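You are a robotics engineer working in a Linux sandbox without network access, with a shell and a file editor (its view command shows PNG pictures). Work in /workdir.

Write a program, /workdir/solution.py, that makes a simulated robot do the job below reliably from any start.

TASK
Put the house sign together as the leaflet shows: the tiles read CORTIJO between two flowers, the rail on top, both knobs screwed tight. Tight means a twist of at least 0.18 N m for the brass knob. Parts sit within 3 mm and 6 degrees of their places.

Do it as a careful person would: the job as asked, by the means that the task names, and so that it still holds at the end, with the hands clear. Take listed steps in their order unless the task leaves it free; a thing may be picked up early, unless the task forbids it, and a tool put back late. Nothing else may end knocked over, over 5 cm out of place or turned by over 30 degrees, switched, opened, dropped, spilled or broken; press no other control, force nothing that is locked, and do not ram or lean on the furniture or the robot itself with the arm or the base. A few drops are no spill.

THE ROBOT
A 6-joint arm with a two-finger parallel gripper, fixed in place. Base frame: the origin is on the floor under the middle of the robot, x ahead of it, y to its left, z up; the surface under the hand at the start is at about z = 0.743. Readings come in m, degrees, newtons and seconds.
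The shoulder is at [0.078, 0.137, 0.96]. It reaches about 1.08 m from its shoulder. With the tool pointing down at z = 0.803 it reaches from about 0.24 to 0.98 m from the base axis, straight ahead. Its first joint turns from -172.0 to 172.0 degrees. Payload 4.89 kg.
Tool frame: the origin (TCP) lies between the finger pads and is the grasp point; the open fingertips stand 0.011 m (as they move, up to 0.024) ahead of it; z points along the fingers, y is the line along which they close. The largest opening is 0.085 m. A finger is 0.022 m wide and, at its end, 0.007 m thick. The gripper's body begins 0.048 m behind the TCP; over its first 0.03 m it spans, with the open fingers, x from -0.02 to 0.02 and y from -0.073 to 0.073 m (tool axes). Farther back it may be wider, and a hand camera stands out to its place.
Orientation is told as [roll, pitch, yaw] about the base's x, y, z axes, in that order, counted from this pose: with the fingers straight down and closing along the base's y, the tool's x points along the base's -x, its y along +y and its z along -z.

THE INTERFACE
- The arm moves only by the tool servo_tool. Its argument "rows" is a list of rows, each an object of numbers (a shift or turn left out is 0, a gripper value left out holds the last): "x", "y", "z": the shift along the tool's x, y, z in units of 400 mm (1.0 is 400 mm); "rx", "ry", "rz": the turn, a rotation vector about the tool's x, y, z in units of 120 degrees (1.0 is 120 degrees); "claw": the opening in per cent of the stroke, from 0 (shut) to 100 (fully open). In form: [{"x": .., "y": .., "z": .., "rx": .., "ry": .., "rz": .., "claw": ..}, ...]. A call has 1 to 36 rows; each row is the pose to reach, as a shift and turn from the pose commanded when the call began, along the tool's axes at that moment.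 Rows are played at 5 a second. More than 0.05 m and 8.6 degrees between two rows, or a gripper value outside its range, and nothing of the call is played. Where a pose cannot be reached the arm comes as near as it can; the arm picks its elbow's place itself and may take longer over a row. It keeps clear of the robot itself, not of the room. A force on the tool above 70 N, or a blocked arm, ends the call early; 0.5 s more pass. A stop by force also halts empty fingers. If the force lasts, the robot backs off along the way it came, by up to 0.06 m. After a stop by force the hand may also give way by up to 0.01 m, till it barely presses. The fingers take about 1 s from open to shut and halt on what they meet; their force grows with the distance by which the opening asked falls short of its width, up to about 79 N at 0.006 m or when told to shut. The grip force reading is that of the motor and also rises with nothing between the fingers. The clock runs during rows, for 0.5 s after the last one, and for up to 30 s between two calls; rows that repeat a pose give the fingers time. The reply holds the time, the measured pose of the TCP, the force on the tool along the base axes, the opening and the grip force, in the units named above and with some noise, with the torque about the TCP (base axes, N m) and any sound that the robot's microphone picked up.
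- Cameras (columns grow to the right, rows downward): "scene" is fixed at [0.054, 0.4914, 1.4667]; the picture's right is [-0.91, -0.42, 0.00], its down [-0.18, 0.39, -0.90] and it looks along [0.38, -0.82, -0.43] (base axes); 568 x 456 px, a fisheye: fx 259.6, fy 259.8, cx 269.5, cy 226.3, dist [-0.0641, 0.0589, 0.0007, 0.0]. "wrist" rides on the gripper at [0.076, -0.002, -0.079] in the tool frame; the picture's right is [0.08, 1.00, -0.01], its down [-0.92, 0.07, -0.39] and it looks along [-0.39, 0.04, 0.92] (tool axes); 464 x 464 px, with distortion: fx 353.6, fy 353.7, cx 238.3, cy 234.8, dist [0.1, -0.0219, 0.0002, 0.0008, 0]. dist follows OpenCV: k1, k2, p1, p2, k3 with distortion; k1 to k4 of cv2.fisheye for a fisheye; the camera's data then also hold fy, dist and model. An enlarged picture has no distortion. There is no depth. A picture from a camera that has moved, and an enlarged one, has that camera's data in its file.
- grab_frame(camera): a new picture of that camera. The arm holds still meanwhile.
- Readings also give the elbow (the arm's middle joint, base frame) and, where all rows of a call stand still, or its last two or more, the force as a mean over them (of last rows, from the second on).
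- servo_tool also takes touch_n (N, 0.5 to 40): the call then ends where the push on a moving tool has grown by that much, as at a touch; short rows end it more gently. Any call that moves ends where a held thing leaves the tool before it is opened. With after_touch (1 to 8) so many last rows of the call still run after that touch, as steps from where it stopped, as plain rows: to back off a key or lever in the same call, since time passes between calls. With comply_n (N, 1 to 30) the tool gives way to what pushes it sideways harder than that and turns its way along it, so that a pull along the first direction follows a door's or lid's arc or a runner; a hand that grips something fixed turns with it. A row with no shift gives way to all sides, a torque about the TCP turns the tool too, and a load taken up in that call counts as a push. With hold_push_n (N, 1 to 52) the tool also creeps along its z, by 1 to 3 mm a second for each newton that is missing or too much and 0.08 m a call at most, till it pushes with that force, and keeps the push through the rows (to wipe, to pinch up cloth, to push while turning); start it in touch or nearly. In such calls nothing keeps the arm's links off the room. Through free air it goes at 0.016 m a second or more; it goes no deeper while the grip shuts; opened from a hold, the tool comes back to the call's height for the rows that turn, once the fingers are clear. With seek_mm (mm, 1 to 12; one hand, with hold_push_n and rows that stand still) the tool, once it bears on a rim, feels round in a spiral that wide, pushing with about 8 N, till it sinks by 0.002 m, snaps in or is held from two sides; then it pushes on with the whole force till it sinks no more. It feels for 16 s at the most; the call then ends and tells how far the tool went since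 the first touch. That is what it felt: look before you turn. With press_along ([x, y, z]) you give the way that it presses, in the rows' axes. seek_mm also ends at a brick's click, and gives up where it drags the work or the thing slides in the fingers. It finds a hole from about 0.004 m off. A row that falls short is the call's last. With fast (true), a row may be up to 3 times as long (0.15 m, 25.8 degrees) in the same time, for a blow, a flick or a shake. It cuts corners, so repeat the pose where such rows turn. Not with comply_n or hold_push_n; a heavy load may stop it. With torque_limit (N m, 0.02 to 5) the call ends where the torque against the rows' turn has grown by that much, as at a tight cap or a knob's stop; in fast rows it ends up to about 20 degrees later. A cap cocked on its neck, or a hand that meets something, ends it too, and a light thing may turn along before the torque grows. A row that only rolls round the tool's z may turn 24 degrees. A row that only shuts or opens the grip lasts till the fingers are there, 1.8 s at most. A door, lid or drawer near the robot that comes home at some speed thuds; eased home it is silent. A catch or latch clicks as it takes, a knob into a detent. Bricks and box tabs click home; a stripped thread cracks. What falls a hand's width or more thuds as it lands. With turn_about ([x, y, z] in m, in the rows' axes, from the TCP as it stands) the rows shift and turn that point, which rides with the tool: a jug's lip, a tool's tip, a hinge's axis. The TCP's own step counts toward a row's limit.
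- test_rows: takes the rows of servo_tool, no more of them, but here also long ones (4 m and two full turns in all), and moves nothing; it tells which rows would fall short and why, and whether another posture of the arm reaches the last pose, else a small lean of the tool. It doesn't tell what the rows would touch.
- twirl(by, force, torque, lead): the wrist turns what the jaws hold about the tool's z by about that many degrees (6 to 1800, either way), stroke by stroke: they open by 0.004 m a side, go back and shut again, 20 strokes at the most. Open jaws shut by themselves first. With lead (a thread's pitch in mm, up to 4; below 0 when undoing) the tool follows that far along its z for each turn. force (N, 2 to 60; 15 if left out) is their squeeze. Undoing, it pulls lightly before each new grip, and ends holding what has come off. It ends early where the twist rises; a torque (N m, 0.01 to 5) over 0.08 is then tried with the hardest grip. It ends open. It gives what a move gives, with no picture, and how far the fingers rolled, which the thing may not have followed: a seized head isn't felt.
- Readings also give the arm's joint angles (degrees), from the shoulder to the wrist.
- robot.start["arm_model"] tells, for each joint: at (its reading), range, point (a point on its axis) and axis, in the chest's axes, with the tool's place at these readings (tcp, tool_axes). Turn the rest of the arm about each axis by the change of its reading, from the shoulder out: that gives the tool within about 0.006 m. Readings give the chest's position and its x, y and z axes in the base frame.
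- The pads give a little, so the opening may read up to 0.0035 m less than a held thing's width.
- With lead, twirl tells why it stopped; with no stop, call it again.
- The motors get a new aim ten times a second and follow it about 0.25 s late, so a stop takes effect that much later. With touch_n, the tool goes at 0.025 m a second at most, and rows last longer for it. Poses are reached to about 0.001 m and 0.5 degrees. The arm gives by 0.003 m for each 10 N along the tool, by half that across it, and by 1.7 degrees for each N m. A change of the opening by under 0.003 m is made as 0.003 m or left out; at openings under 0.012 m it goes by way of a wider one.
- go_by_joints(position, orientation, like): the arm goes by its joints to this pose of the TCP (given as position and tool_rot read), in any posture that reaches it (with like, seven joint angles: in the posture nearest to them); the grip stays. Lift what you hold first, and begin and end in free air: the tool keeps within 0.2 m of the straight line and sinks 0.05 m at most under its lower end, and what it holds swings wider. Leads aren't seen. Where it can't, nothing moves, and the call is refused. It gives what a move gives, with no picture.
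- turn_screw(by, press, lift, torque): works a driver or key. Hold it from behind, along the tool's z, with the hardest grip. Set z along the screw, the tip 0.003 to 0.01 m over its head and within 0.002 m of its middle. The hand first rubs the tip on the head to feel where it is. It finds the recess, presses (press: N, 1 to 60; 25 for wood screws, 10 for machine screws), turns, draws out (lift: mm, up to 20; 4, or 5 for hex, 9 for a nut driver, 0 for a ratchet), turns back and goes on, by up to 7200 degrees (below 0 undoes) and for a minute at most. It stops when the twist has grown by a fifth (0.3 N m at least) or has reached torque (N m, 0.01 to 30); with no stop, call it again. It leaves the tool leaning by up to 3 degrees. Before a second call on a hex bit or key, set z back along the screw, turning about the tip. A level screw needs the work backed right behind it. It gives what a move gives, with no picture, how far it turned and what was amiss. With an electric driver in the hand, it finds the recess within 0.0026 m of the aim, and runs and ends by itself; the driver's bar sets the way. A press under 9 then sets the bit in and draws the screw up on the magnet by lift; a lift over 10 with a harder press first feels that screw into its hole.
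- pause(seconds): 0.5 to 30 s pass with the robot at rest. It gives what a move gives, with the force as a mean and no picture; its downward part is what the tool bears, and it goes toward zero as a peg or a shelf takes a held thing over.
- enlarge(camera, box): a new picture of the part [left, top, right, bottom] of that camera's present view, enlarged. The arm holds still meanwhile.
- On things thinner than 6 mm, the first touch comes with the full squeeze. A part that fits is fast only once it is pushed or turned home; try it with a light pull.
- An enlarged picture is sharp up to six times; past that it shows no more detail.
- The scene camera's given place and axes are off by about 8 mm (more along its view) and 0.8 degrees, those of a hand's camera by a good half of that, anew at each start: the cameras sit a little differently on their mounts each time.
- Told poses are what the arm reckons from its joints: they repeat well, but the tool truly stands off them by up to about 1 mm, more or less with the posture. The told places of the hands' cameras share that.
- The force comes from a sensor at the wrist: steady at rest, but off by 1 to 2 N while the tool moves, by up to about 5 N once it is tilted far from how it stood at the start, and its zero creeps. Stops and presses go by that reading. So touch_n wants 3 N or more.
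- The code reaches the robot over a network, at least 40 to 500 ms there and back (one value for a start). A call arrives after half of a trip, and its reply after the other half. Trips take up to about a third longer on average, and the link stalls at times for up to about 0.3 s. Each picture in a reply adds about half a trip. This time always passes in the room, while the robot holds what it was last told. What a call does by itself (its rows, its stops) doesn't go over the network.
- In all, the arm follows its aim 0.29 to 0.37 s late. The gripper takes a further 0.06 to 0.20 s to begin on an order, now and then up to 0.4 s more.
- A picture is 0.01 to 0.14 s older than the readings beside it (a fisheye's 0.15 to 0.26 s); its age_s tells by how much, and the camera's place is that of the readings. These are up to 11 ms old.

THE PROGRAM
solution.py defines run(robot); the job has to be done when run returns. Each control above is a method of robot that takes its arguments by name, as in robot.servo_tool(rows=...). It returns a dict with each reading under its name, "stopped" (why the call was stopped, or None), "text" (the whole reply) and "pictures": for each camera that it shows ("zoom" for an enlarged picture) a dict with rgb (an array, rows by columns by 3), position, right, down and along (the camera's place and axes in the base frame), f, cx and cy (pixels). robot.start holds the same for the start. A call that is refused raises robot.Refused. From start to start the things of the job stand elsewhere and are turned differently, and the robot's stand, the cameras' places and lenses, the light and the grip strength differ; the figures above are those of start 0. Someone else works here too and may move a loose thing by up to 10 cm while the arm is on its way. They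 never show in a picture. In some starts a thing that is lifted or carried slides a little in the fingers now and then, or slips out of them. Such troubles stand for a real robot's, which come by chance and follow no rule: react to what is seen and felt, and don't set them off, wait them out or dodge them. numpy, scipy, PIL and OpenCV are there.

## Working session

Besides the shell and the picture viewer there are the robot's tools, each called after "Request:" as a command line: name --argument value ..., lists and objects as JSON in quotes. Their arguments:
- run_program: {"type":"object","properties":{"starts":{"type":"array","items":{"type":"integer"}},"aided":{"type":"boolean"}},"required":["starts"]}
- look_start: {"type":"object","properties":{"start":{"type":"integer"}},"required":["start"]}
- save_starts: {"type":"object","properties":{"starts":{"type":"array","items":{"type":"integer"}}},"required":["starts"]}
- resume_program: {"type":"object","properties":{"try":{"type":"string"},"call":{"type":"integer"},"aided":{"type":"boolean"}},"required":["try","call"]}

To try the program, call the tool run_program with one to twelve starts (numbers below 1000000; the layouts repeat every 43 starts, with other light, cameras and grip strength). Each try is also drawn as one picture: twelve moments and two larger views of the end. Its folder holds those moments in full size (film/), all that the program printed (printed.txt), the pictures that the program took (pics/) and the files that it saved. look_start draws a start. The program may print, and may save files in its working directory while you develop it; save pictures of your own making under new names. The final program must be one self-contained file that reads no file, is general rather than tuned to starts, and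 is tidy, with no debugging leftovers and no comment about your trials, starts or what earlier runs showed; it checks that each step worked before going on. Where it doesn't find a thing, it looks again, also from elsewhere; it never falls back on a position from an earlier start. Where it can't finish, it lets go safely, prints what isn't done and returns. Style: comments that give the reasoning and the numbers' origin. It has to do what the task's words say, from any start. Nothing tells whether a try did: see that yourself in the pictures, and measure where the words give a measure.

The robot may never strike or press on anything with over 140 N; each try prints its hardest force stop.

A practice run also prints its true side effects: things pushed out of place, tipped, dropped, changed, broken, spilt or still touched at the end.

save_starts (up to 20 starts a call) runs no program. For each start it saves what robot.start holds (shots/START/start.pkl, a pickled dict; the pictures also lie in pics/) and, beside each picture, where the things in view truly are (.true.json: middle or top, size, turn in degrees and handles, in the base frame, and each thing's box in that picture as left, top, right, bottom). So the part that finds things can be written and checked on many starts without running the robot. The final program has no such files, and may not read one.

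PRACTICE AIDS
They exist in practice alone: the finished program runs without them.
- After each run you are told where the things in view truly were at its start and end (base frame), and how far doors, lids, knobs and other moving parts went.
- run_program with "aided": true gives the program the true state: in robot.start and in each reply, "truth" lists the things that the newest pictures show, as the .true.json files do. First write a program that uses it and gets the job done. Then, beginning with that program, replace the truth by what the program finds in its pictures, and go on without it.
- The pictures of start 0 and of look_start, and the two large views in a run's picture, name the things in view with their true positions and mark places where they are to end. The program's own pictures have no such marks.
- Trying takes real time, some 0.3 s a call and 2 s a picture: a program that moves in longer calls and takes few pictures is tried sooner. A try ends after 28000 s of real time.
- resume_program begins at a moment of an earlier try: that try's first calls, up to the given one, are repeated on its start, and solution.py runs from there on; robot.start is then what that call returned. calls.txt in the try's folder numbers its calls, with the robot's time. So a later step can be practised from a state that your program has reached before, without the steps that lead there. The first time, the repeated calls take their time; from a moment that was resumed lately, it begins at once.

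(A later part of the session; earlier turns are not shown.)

Request:
run_program --starts '[409704,612193,619203,268282,362410,151970,210322,283123,438956,803769,385338,654906]' --aided false

```text
start 409704: the program ran to its end; ended at 1130 s after 469 calls; force stops 0; side effects: none; picture: runs/049_start409704/film.png
truly, at the start (base frame, m): iron sign frame middle [0.695, 0.316, 0.791], turned 26.0 degrees; flower tile middle [0.683, 0.171, 0.781], turned -71.0 degrees; letter c tile middle [0.723, 0.547, 0.781], turned -96.0 degrees; letter o tile middle [0.73, 0.037, 0.781], turned -70.0 degrees; letter r tile middle [0.728, 0.594, 0.781], turned -97.0 degrees; letter t tile middle [0.718, 0.501, 0.781], turned -96.0 degrees; letter i tile middle [0.713, 0.454, 0.781], turned 83.0 degrees; letter j tile middle [0.714, 0.081, 0.781], turned 109.0 degrees; letter o tile middle [0.699, 0.126, 0.781], turned 110.0 degrees; flower tile middle [0.733, 0.64, 0.781], turned -99.0 degrees; top rail middle [0.846, 0.659, 0.75], turned -109.0 degrees; brass knob middle [0.888, 0.086, 0.761], turned -105.0 degrees; short tile holder middle [0.706, 0.104, 0.752], turned -71.0 degrees
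truly, at the end (base frame, m): iron sign frame middle [0.695, 0.316, 0.791], turned 26.0 degrees; flower tile middle [0.567, 0.252, 0.788], turned 26.0 degrees; letter c tile middle [0.599, 0.268, 0.788], turned 26.0 degrees; letter o tile middle [0.791, 0.363, 0.788], turned 26.0 degrees; letter r tile middle [0.663, 0.3, 0.788], turned 26.0 degrees; letter t tile middle [0.695, 0.315, 0.788], turned 26.0 degrees; letter i tile middle [0.728, 0.332, 0.788], turned 26.0 degrees; letter j tile middle [0.76, 0.347, 0.788], turned 26.0 degrees; letter o tile middle [0.632, 0.284, 0.788], turned 26.0 degrees; flower tile middle [0.823, 0.378, 0.788], turned 26.0 degrees; top rail middle [0.696, 0.316, 0.819], turned -154.0 degrees; brass knob middle [0.542, 0.24, 0.843], turned -118.0 degrees; brass knob middle [0.849, 0.392, 0.843], turned -1.0 degrees; short tile holder middle [0.706, 0.104, 0.752], turned -71.0 degrees; kitchen light switch middle [0.551, -0.277, 1.184], turned to 10.0 degrees (shut -10.0, open 10.0)
truly, parts that move: kitchen light switch turns from -10 (shut) to 10 (open) degrees: 10 at the start, 10 to 10 on the way, 10 at the end
The knobs are tightened to 0.31 and 0.30 N m.
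The sign is put together.
real 1051 pics 130 calls 339

start 612193: the program ran to its end; ended at 1055 s after 517 calls; force stops 0; side effects: none; picture: runs/049_start612193/film.png
truly, at the start (base frame, m): iron sign frame middle [0.839, 0.32, 0.79], turned -98.0 degrees; flower tile middle [0.627, -0.031, 0.78], turned 111.0 degrees; letter c tile middle [0.625, 0.343, 0.781], turned 64.0 degrees; letter o tile middle [0.585, 0.259, 0.781], turned -116.0 degrees; letter r tile middle [0.647, 0.389, 0.781], turned 64.0 degrees; letter t tile middle [0.565, 0.218, 0.781], turned -116.0 degrees; letter i tile middle [0.66, -0.115, 0.78], turned 111.0 degrees; letter j tile middle [0.611, 0.011, 0.78], turned 111.0 degrees; letter o tile middle [0.605, 0.301, 0.781], turned 64.0 degrees; flower tile middle [0.644, -0.073, 0.78], turned -72.0 degrees; top rail middle [0.73, 0.442, 0.75], turned -89.0 degrees; long tile holder middle [0.605, 0.301, 0.751], turned -116.0 degrees
truly, at the end (base frame, m): iron sign frame middle [0.829, 0.305, 0.79], turned -87.0 degrees; flower tile middle [0.821, 0.446, 0.787], turned -87.0 degrees; letter c tile middle [0.823, 0.41, 0.787], turned -87.0 degrees; letter o tile middle [0.835, 0.2, 0.787], turned -87.0 degrees; letter r tile middle [0.827, 0.34, 0.787], turned -87.0 degrees; letter t tile middle [0.829, 0.306, 0.787], turned -87.0 degrees; letter i tile middle [0.831, 0.27, 0.787], turned -87.0 degrees; letter j tile middle [0.833, 0.236, 0.787], turned -87.0 degrees; letter o tile middle [0.825, 0.375, 0.787], turned -87.0 degrees; flower tile middle [0.837, 0.165, 0.787], turned -87.0 degrees; top rail middle [0.829, 0.305, 0.818], turned -87.0 degrees; brass knob middle [0.819, 0.474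, 0.842], turned 52.0 degrees; brass knob middle [0.838, 0.137, 0.842], turned -153.0 degrees; short tile holder middle [0.635, -0.052, 0.751], turned -69.0 degrees; long tile holder middle [0.605, 0.301, 0.751], turned -116.0 degrees
truly, parts that move: kitchen light switch turns from -10 (shut) to 10 (open) degrees: 10 at the start, 10 to 10 on the way, 10 at the end
The knobs are tightened to 0.39 and 0.32 N m.
The sign is put together.
real 1006 pics 137 calls 380

start 619203: the program ran to its end; ended at 1145 s after 534 calls; force stops 0; side effects: none; picture: runs/049_start619203/film.png
truly, at the start (base frame, m): iron sign frame middle [0.806, 0.316, 0.794], turned -98.0 degrees; flower tile middle [0.551, 0.088, 0.784], turned -48.0 degrees; letter c tile middle [0.588, 0.623, 0.785], turned 93.0 degrees; letter o tile middle [0.606, 0.443, 0.785], turned 96.0 degrees; letter r tile middle [0.61, 0.026, 0.784], turned 134.0 degrees; letter t tile middle [0.593, 0.578, 0.785], turned -84.0 degrees; letter i tile middle [0.601, 0.488, 0.785], turned 96.0 degrees; letter j tile middle [0.521, 0.119, 0.784], turned 134.0 degrees; letter o tile middle [0.581, 0.057, 0.784], turned 133.0 degrees; flower tile middle [0.597, 0.533, 0.785], turned 96.0 degrees; top rail middle [0.696, 0.639, 0.754], turned -75.0 degrees; brass knob middle [0.71, 0.087, 0.76], turned 118.0 degrees; brass knob middle [0.823, 0.07, 0.765], turned -78.0 degrees
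truly, at the end (base frame, m): iron sign frame middle [0.798, 0.317, 0.794], turned -94.0 degrees; flower tile middle [0.787, 0.179, 0.791], turned -94.0 degrees; letter c tile middle [0.806, 0.42, 0.791], turned -95.0 degrees; letter o tile middle [0.803, 0.385, 0.791], turned -95.0 degrees; letter r tile middle [0.8, 0.35, 0.791], turned -95.0 degrees; letter t tile middle [0.798, 0.316, 0.791], turned -94.0 degrees; letter i tile middle [0.795, 0.282, 0.791], turned -94.0 degrees; letter j tile middle [0.792, 0.249, 0.791], turned -95.0 degrees; letter o tile middle [0.789, 0.214, 0.791], turned -95.0 degrees; flower tile middle [0.809, 0.454, 0.791], turned -95.0 degrees; top rail middle [0.798, 0.318, 0.821], turned -95.0 degrees; brass knob middle [0.785, 0.152, 0.844], turned 103.0 degrees; brass knob middle [0.81, 0.481, 0.844], turned 6.0 degrees; short tile holder middle [0.566, 0.072, 0.755], turned -46.0 degrees
truly, parts that move: kitchen light switch turns from -10 (shut) to 10 (open) degrees: 10 at the start, 10 to 10 on the way, 10 at the end; pantry light switch turns from -10 (shut) to 10 (open) degrees: 10 at the start, 10 to 10 on the way, 10 at the end
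The knobs are tightened to 0.34 and 0.31 N m.
The sign is put together.
real 1100 pics 143 calls 391

start 268282: the program ran to its end; ended at 1015 s after 481 calls; force stops 0; side effects: none; picture: runs/049_start268282/film.png
truly, at the start (base frame, m): iron sign frame middle [0.861, 0.217, 0.777], turned -77.0 degrees; flower tile middle [0.595, 0.096, 0.769], turned 88.0 degrees; letter c tile middle [0.616, 0.518, 0.769], turned 86.0 degrees; letter o tile middle [0.607, 0.393, 0.769], turned 86.0 degrees; letter r tile middle [0.592, 0.007, 0.769], turned 84.0 degrees; letter t tile middle [0.613, 0.476, 0.769], turned -94.0 degrees; letter i tile middle [0.61, 0.435, 0.769], turned 83.0 degrees; letter j tile middle [0.593, 0.051, 0.769], turned -92.0 degrees; letter o tile middle [0.597, 0.14, 0.769], turned -93.0 degrees; flower tile middle [0.604, 0.352, 0.769], turned -94.0 degrees; top rail middle [0.802, 0.525, 0.741], turned -108.0 degrees; brass knob middle [0.788, -0.119, 0.75], turned -118.0 degrees; short tile holder middle [0.594, 0.074, 0.743], turned -92.0 degrees
truly, at the end (base frame, m): iron sign frame middle [0.862, 0.217, 0.777], turned -77.0 degrees; flower tile middle [0.89, 0.094, 0.774], turned -77.0 degrees; letter c tile middle [0.841, 0.309, 0.774], turned -77.0 degrees; letter o tile middle [0.848, 0.278, 0.774], turned -77.0 degrees; letter r tile middle [0.855, 0.248, 0.774], turned -77.0 degrees; letter t tile middle [0.862, 0.217, 0.774], turned -77.0 degrees; letter i tile middle [0.869, 0.186, 0.774], turned -77.0 degrees; letter j tile middle [0.876, 0.155, 0.774], turned -77.0 degrees; letter o tile middle [0.883, 0.125, 0.774], turned -77.0 degrees; flower tile middle [0.834, 0.34, 0.774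], turned -77.0 degrees; top rail middle [0.862, 0.217, 0.802], turned -77.0 degrees; brass knob middle [0.895, 0.069, 0.824], turned -136.0 degrees; short tile holder middle [0.594, 0.074, 0.743], turned -92.0 degrees; kitchen light switch middle [0.494, -0.32, 1.175], turned to 10.0 degrees (shut -10.0, open 10.0)
truly, parts that move: kitchen light switch turns from -10 (shut) to 10 (open) degrees: 10 at the start, 10 to 10 on the way, 10 at the end
The knobs are tightened to 0.33 and 0.31 N m.
The sign is put together.
real 973 pics 130 calls 351

start 362410: the program ran to its end; ended at 1058 s after 491 calls; force stops 0; side effects: none; picture: runs/049_start362410/film.png
truly, at the start (base frame, m): iron sign frame middle [0.475, 0.682, 0.782], turned 128.0 degrees; flower tile middle [0.584, 0.296, 0.772], turned 122.0 degrees; letter c tile middle [0.205, 0.67, 0.772], turned 134.0 degrees; letter o tile middle [0.305, 0.559, 0.772], turned -48.0 degrees; letter r tile middle [0.336, 0.525, 0.772], turned 135.0 degrees; letter t tile middle [0.215, 0.625, 0.772], turned -48.0 degrees; letter i tile middle [0.626, 0.258, 0.772], turned 116.0 degrees; letter j tile middle [0.549, 0.371, 0.772], turned 116.0 degrees; letter o tile middle [0.588, 0.337, 0.772], turned 117.0 degrees; flower tile middle [0.274, 0.593, 0.772], turned -48.0 degrees; top rail middle [0.322, 0.67, 0.742], turned -32.0 degrees; long tile holder middle [0.274, 0.593, 0.743], turned -48.0 degrees
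truly, at the end (base frame, m): iron sign frame middle [0.475, 0.681, 0.782], turned 128.0 degrees; flower tile middle [0.559, 0.571, 0.779], turned 128.0 degrees; letter c tile middle [0.539, 0.598, 0.779], turned 128.0 degrees; letter o tile middle [0.518, 0.626, 0.779], turned 127.0 degrees; letter r tile middle [0.497, 0.653, 0.779], turned 128.0 degrees; letter t tile middle [0.475, 0.681, 0.779], turned 128.0 degrees; letter i tile middle [0.454, 0.709, 0.779], turned 128.0 degrees; letter j tile middle [0.432, 0.736, 0.779], turned 127.0 degrees; letter o tile middle [0.41, 0.764, 0.779], turned 128.0 degrees; flower tile middle [0.389, 0.792, 0.779], turned 128.0 degrees; top rail middle [0.475, 0.681, 0.809], turned -52.0 degrees; brass knob middle [0.372, 0.814, 0.833], turned -130.0 degrees; long tile holder middle [0.274, 0.593, 0.743], turned -48.0 degrees
The knobs are tightened to 0.29 and 0.33 N m.
The sign is put together.
real 992 pics 130 calls 361

start 151970: the program ran to its end; ended at 1007 s after 489 calls; force stops 0; side effects: none; picture: runs/049_start151970/film.png
truly, at the start (base frame, m): iron sign frame middle [0.571, 0.272, 0.784], turned -11.0 degrees; flower tile middle [0.625, 0.082, 0.776], turned 120.0 degrees; letter c tile middle [0.583, 0.155, 0.776], turned 122.0 degrees; letter o tile middle [0.647, 0.046, 0.776], turned -60.0 degrees; letter r tile middle [0.709, 0.408, 0.775], turned 112.0 degrees; letter t tile middle [0.647, 0.563, 0.775], turned 112.0 degrees; letter i tile middle [0.648, 0.504, 0.775], turned -73.0 degrees; letter j tile middle [0.678, 0.485, 0.775], turned -68.0 degrees; letter o tile middle [0.604, 0.119, 0.776], turned -60.0 degrees; flower tile middle [0.694, 0.447, 0.775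], turned 112.0 degrees; top rail middle [0.797, 0.512, 0.747], turned -82.0 degrees; brass knob middle [0.782, 0.017, 0.757], turned -134.0 degrees; short tile holder middle [0.615, 0.101, 0.75], turned -60.0 degrees
truly, at the end (base frame, m): iron sign frame middle [0.572, 0.272, 0.784], turned -11.0 degrees; letter o tile middle [0.666, 0.253, 0.781], turned -11.0 degrees; letter i tile middle [0.603, 0.266, 0.781], turned -11.0 degrees; letter j tile middle [0.635, 0.26, 0.781], turned -11.0 degrees; flower tile middle [0.697, 0.247, 0.781], turned -11.0 degrees; top rail middle [0.573, 0.272, 0.809], turned 169.0 degrees; brass knob middle [0.423, 0.301, 0.83], turned 127.0 degrees; brass knob middle [0.722, 0.242, 0.83], turned -68.0 degrees; short tile holder middle [0.615, 0.101, 0.75], turned -60.0 degrees
The knobs are tightened to 0.34 and 0.32 N m.
The sign is put together.
real 998 pics 133 calls 356

start 210322: the program ran to its end; ended at 1273 s after 518 calls; force stops 0; side effects: none; picture: runs/049_start210322/film.png
truly, at the start (base frame, m): iron sign frame middle [0.886, 0.198, 0.777], turned 105.0 degrees; flower tile middle [0.631, 0.104, 0.769], turned 110.0 degrees; letter c tile middle [0.592, 0.369, 0.769], turned 69.0 degrees; letter o tile middle [0.61, 0.146, 0.769], turned 117.0 degrees; letter r tile middle [0.661, 0.47, 0.769], turned -116.0 degrees; letter t tile middle [0.672, 0.018, 0.769], turned 117.0 degrees; letter i tile middle [0.678, 0.507, 0.769], turned -116.0 degrees; letter j tile middle [0.652, 0.061, 0.769], turned 116.0 degrees; letter o tile middle [0.627, 0.396, 0.769], turned 65.0 degrees; flower tile middle [0.644, 0.433, 0.769], turned 65.0 degrees; top rail middle [0.837,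 0.575, 0.742], turned -105.0 degrees; brass knob middle [0.788, 0.079, 0.747], turned 72.0 degrees; brass knob middle [0.906, -0.012, 0.751], turned -48.0 degrees; long tile holder middle [0.644, 0.433, 0.743], turned -115.0 degrees
truly, at the end (base frame, m): iron sign frame middle [0.887, 0.198, 0.777], turned 105.0 degrees; flower tile middle [0.919, 0.078, 0.775], turned 105.0 degrees; letter c tile middle [0.911, 0.108, 0.775], turned 105.0 degrees; letter o tile middle [0.903, 0.139, 0.775], turned 105.0 degrees; letter r tile middle [0.895, 0.169, 0.775], turned 105.0 degrees; letter t tile middle [0.887, 0.198, 0.775], turned 105.0 degrees; letter i tile middle [0.879, 0.229, 0.775], turned 105.0 degrees; letter j tile middle [0.871, 0.258, 0.775], turned 105.0 degrees; letter o tile middle [0.863, 0.288, 0.775], turned 105.0 degrees; flower tile middle [0.855, 0.318, 0.775], turned 105.0 degrees; top rail middle [0.887, 0.199, 0.802], turned -75.0 degrees; brass knob middle [0.849, 0.342, 0.823], turned -178.0 degrees; brass knob middle [0.926, 0.054, 0.823], turned 119.0 degrees; short tile holder middle [0.641, 0.082, 0.744], turned -64.0 degrees; long tile holder middle [0.644, 0.433, 0.743], turned -115.0 degrees
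truly, parts that move: kitchen light switch turns from -10 (shut) to 10 (open) degrees: 10 at the start, 10 to 10 on the way, 10 at the end; pantry light switch turns from -10 (shut) to 10 (open) degrees: 10 at the start, 10 to 10 on the way, 10 at the end
The knobs are tightened to 0.33 and 0.30 N m.
The sign is put together.
real 1143 pics 135 calls 383

start 283123: the program ran to its end; ended at 1168 s after 482 calls; force stops 0; side effects: none; picture: runs/049_start283123/film.png
truly, at the start (base frame, m): iron sign frame middle [0.641, 0.396, 0.783], turned -1.0 degrees; flower tile middle [0.548, 0.523, 0.774], turned 72.0 degrees; letter c tile middle [0.562, 0.653, 0.774], turned -104.0 degrees; letter o tile middle [0.559, 0.565, 0.774], turned 75.0 degrees; letter r tile middle [0.662, 0.16, 0.774], turned 108.0 degrees; letter t tile middle [0.654, 0.114, 0.774], turned -79.0 degrees; letter i tile middle [0.592, 0.69, 0.774], turned 73.0 degrees; letter j tile middle [0.691, 0.074, 0.774], turned -72.0 degrees; letter o tile middle [0.57, 0.607, 0.774], turned 77.0 degrees; flower tile middle [0.648, 0.203, 0.774], turned 111.0 degrees; top rail middle [0.746, 0.725, 0.745], turned -90.0 degrees; brass knob middle [0.817, 0.266, 0.755], turned -85.0 degrees; brass knob middle [0.775, 0.135, 0.755], turned -104.0 degrees; short tile holder middle [0.669, 0.138, 0.747], turned -72.0 degrees
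truly, at the end (base frame, m): iron sign frame middle [0.641, 0.397, 0.783], turned -1.0 degrees; letter r tile middle [0.608, 0.398, 0.78], turned -1.0 degrees; letter t tile middle [0.642, 0.397, 0.78], turned -1.0 degrees; letter i tile middle [0.674, 0.396, 0.78], turned -1.0 degrees; letter j tile middle [0.708, 0.395, 0.78], turned -1.0 degrees; letter o tile middle [0.74, 0.394, 0.78], turned -1.0 degrees; flower tile middle [0.773, 0.394, 0.78], turned -1.0 degrees; top rail middle [0.642, 0.397, 0.808], turned -1.0 degrees; brass knob middle [0.483, 0.4, 0.831], turned -56.0 degrees; brass knob middle [0.799, 0.393, 0.831], turned -56.0 degrees; short tile holder middle [0.671, 0.139, 0.747], turned -72.0 degrees
The knobs are tightened to 0.35 and 0.31 N m.
The sign is put together.
real 1078 pics 130 calls 352

start 438956: the program ran to its end; ended at 1105 s after 533 calls; force stops 0; side effects: none; picture: runs/049_start438956/film.png
truly, at the start (base frame, m): iron sign frame middle [0.585, 0.339, 0.783], turned 177.0 degrees; flower tile middle [0.606, 0.042, 0.774], turned 68.0 degrees; letter c tile middle [0.552, 0.568, 0.774], turned 76.0 degrees; letter o tile middle [0.532, 0.484, 0.774], turned 76.0 degrees; letter t tile middle [0.629, 0.178, 0.774], turned 71.0 degrees; letter i tile middle [0.603, 0.099, 0.774], turned 74.0 degrees; letter j tile middle [0.616, 0.138, 0.774], turned -108.0 degrees; letter o tile middle [0.563, 0.61, 0.774], turned 76.0 degrees; flower tile middle [0.542, 0.526, 0.774], turned 73.0 degrees; top rail middle [0.72, 0.571, 0.745], turned -100.0 degrees; brass knob middle [0.83, 0.179, 0.751], turned 52.0 degrees; brass knob middle [0.779, 0.06, 0.755], turned -64.0 degrees; kitchen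 light switch middle [0.498, -0.209, 1.179], turned to 10.0 degrees (shut -10.0, open 10.0); pantry light switch middle [0.368, -0.214, 1.179], turned to 10.0 degrees (shut -10.0, open 10.0); short tile holder middle [0.609, 0.119, 0.747], turned -108.0 degrees
truly, at the end (base frame, m): iron sign frame middle [0.585, 0.339, 0.783], turned 178.0 degrees; flower tile middle [0.454, 0.344, 0.78], turned 178.0 degrees; letter c tile middle [0.685, 0.335, 0.78], turned 178.0 degrees; letter o tile middle [0.652, 0.336, 0.78], turned 178.0 degrees; letter r tile middle [0.619, 0.337, 0.78], turned 178.0 degrees; letter t tile middle [0.586, 0.339, 0.78], turned 178.0 degrees; letter i tile middle [0.553, 0.34, 0.78], turned 178.0 degrees; letter j tile middle [0.52, 0.341, 0.78], turned 178.0 degrees; letter o tile middle [0.487, 0.343, 0.78], turned 178.0 degrees; flower tile middle [0.717, 0.334, 0.78], turned 178.0 degrees; top rail middle [0.586, 0.339, 0.809], turned -2.0 degrees; brass knob middle [0.427, 0.345, 0.831], turned 39.0 degrees; brass knob middle [0.744, 0.332, 0.831], turned -95.0 degrees; long tile holder middle [0.552, 0.568, 0.747], turned -104.0 degrees
truly, parts that move: kitchen light switch turns from -10 (shut) to 10 (open) degrees: 10 at the start, 10 to 10 on the way, 10 at the end; pantry light switch turns from -10 (shut) to 10 (open) degrees: 10 at the start, 10 to 10 on the way, 10 at the end
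Trouble with starting the left knob: the fingers shut to 0.0 mm at the knob.
The knobs are tightened to 0.28 and 0.32 N m.
The sign is put together.
real 1090 pics 147 calls 386

start 803769: the program ran to its end; ended at 1080 s after 520 calls; force stops 0; side effects: none; picture: runs/049_start803769/film.png
truly, at the start (base frame, m): iron sign frame middle [0.88, 0.132, 0.79], turned -89.0 degrees; flower tile middle [0.622, -0.006, 0.78], turned 62.0 degrees; letter c tile middle [0.662, 0.317, 0.781], turned -68.0 degrees; letter o tile middle [0.679, 0.274, 0.781], turned 112.0 degrees; letter r tile middle [0.608, 0.388, 0.781], turned -73.0 degrees; letter t tile middle [0.579, -0.086, 0.78], turned 59.0 degrees; letter i tile middle [0.6, -0.046, 0.78], turned 62.0 degrees; letter j tile middle [0.643, 0.034, 0.78], turned 62.0 degrees; letter o tile middle [0.644, 0.36, 0.781], turned 112.0 degrees; flower tile middle [0.609, 0.446, 0.781], turned 112.0 degrees; top rail middle [0.804, 0.471, 0.75], turned -90.0 degrees; brass knob middle [0.837, -0.086, 0.76], turned -114.0 degrees; brass knob middle [0.83, -0.132, 0.756], turned 72.0 degrees; short tile holder middle [0.611, -0.026, 0.75], turned -118.0 degrees; kitchen light switch middle [0.536, -0.394, 1.184], turned to 10.0 degrees (shut -10.0, open 10.0); pantry light switch middle [0.406, -0.394, 1.184], turned to 10.0 degrees (shut -10.0, open 10.0)
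truly, at the end (base frame, m): iron sign frame middle [0.88, 0.132, 0.79], turned -89.0 degrees; flower tile middle [0.882, -0.009, 0.787], turned -89.0 degrees; letter c tile middle [0.877, 0.239, 0.787], turned -89.0 degrees; letter o tile middle [0.879, 0.204, 0.787], turned -89.0 degrees; letter r tile middle [0.88, 0.167, 0.787], turned -89.0 degrees; letter t tile middle [0.88, 0.133, 0.787], turned -89.0 degrees; letter i tile middle [0.881, 0.096, 0.787], turned -89.0 degrees; letter j tile middle [0.881, 0.061, 0.787], turned -89.0 degrees; letter o tile middle [0.882, 0.025, 0.787], turned -89.0 degrees; flower tile middle [0.877, 0.275, 0.787], turned -89.0 degrees; top rail middle [0.88, 0.132, 0.818], turned -89.0 degrees; brass knob middle [0.877, 0.303, 0.843], turned 124.0 degrees; brass knob middle [0.883, -0.038, 0.843], turned -139.0 degrees; short tile holder middle [0.612, -0.027, 0.75], turned -118.0 degrees
truly, parts that move: kitchen light switch turns from -10 (shut) to 10 (open) degrees: 10 at the start, 10 to 10 on the way, 10 at the end; pantry light switch turns from -10 (shut) to 10 (open) degrees: 10 at the start, 10 to 10 on the way, 10 at the end
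The knobs are tightened to 0.26 and 0.31 N m.
The sign is put together.
real 1049 pics 137 calls 383

start 385338: the program ran to its end; ended at 1340 s after 525 calls; force stops 0; side effects: none; picture: runs/049_start385338/film.png
truly, at the start (base frame, m): iron sign frame middle [0.813, 0.212, 0.789], turned 111.0 degrees; flower tile middle [0.576, 0.159, 0.78], turned 104.0 degrees; letter c tile middle [0.588, 0.2, 0.78], turned 106.0 degrees; letter o tile middle [0.597, 0.447, 0.78], turned 90.0 degrees; letter r tile middle [0.613, 0.113, 0.78], turned -74.0 degrees; letter t tile middle [0.624, 0.574, 0.78], turned 88.0 degrees; letter i tile middle [0.625, 0.069, 0.78], turned 102.0 degrees; letter j tile middle [0.623, 0.529, 0.78], turned -92.0 degrees; letter o tile middle [0.599, 0.494, 0.78], turned 97.0 degrees; flower tile middle [0.619, 0.395, 0.78], turned -92.0 degrees; top rail middle [0.75, 0.66, 0.75], turned -65.0 degrees; brass knob middle [0.691, 0.132, 0.76], turned -79.0 degrees; brass knob middle [0.72, 0.012, 0.756], turned 91.0 degrees
truly, at the end (base frame, m): iron sign frame middle [0.812, 0.212, 0.789], turned 111.0 degrees; flower tile middle [0.861, 0.084, 0.786], turned 111.0 degrees; letter c tile middle [0.848, 0.116, 0.786], turned 111.0 degrees; letter o tile middle [0.836, 0.148, 0.786], turned 111.0 degrees; letter r tile middle [0.824, 0.181, 0.786], turned 111.0 degrees; letter t tile middle [0.812, 0.212, 0.786], turned 111.0 degrees; letter i tile middle [0.801, 0.244, 0.786], turned 111.0 degrees; letter j tile middle [0.788, 0.277, 0.786], turned 111.0 degrees; letter o tile middle [0.776, 0.308, 0.786], turned 111.0 degrees; flower tile middle [0.764, 0.341, 0.786], turned 111.0 degrees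; top rail middle [0.812, 0.213, 0.816], turned -69.0 degrees; brass knob middle [0.87, 0.058, 0.839], turned -176.0 degrees; brass knob middle [0.754, 0.366, 0.839], turned -109.0 degrees; short tile holder middle [0.607, 0.135, 0.752], turned -75.0 degrees; long tile holder middle [0.622, 0.484, 0.751], turned -92.0 degrees
truly, parts that move: kitchen light switch turns from -10 (shut) to 10 (open) degrees: 10 at the start, 10 to 10 on the way, 10 at the end; pantry light switch turns from -10 (shut) to 10 (open) degrees: 10 at the start, 10 to 10 on the way, 10 at the end
Trouble with the rail: a move ended early: stopped in row 4: the held thing left the tool; the commanded pose 
The knobs are tightened to 0.31 and 0.32 N m.
The sign is put together.
real 1178 pics 145 calls 380

start 654906: the program ran to its end; ended at 1179 s after 541 calls; force stops 0; side effects: none; picture: runs/049_start654906/film.png
truly, at the start (base frame, m): iron sign frame middle [0.875, 0.46, 0.779], turned 86.0 degrees; flower tile middle [0.616, 0.159, 0.77], turned 108.0 degrees; letter c tile middle [0.64, 0.607, 0.771], turned 76.0 degrees; letter o tile middle [0.63, 0.116, 0.77], turned 106.0 degrees; letter r tile middle [0.643, 0.073, 0.77], turned 108.0 degrees; letter t tile middle [0.656, 0.567, 0.771], turned 82.0 degrees; letter i tile middle [0.649, 0.665, 0.771], turned 73.0 degrees; letter j tile middle [0.643, 0.472, 0.771], turned -97.0 degrees; letter o tile middle [0.65, 0.524, 0.771], turned 82.0 degrees; flower tile middle [0.602, 0.202, 0.77], turned -74.0 degrees; top rail middle [0.728, 0.607, 0.741], turned -94.0 degrees; brass knob middle [0.784, 0.172, 0.751], turned -104.0 degrees; brass knob middle [0.717, 0.017, 0.747], turned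 -157.0 degrees; short tile holder middle [0.623, 0.138, 0.742], turned -72.0 degrees
truly, at the end (base frame, m): iron sign frame middle [0.748, 0.365, 0.779], turned 73.0 degrees; flower tile middle [0.788, 0.492, 0.777], turned 73.0 degrees; letter c tile middle [0.718, 0.269, 0.777], turned 73.0 degrees; letter o tile middle [0.728, 0.301, 0.777], turned 73.0 degrees; letter r tile middle [0.739, 0.333, 0.777], turned 73.0 degrees; letter t tile middle [0.748, 0.365, 0.777], turned 73.0 degrees; letter i tile middle [0.758, 0.397, 0.777], turned 73.0 degrees; letter j tile middle [0.768, 0.428, 0.777], turned 73.0 degrees; letter o tile middle [0.778, 0.46, 0.777], turned 73.0 degrees; flower tile middle [0.709, 0.237, 0.777], turned 73.0 degrees; top rail middle [0.748, 0.364, 0.806], turned -107.0 degrees; brass knob middle [0.701, 0.212, 0.828], turned -157.0 degrees; brass knob middle [0.795, 0.518, 0.828], turned 40.0 degrees; short tile holder middle [0.623, 0.138, 0.742], turned -72.0 degrees; long tile holder middle [0.656, 0.567, 0.743], turned -98.0 degrees
The knobs are tightened to 0.32 and 0.32 N m.
The sign is put together.
real 1104 pics 141 calls 400
```

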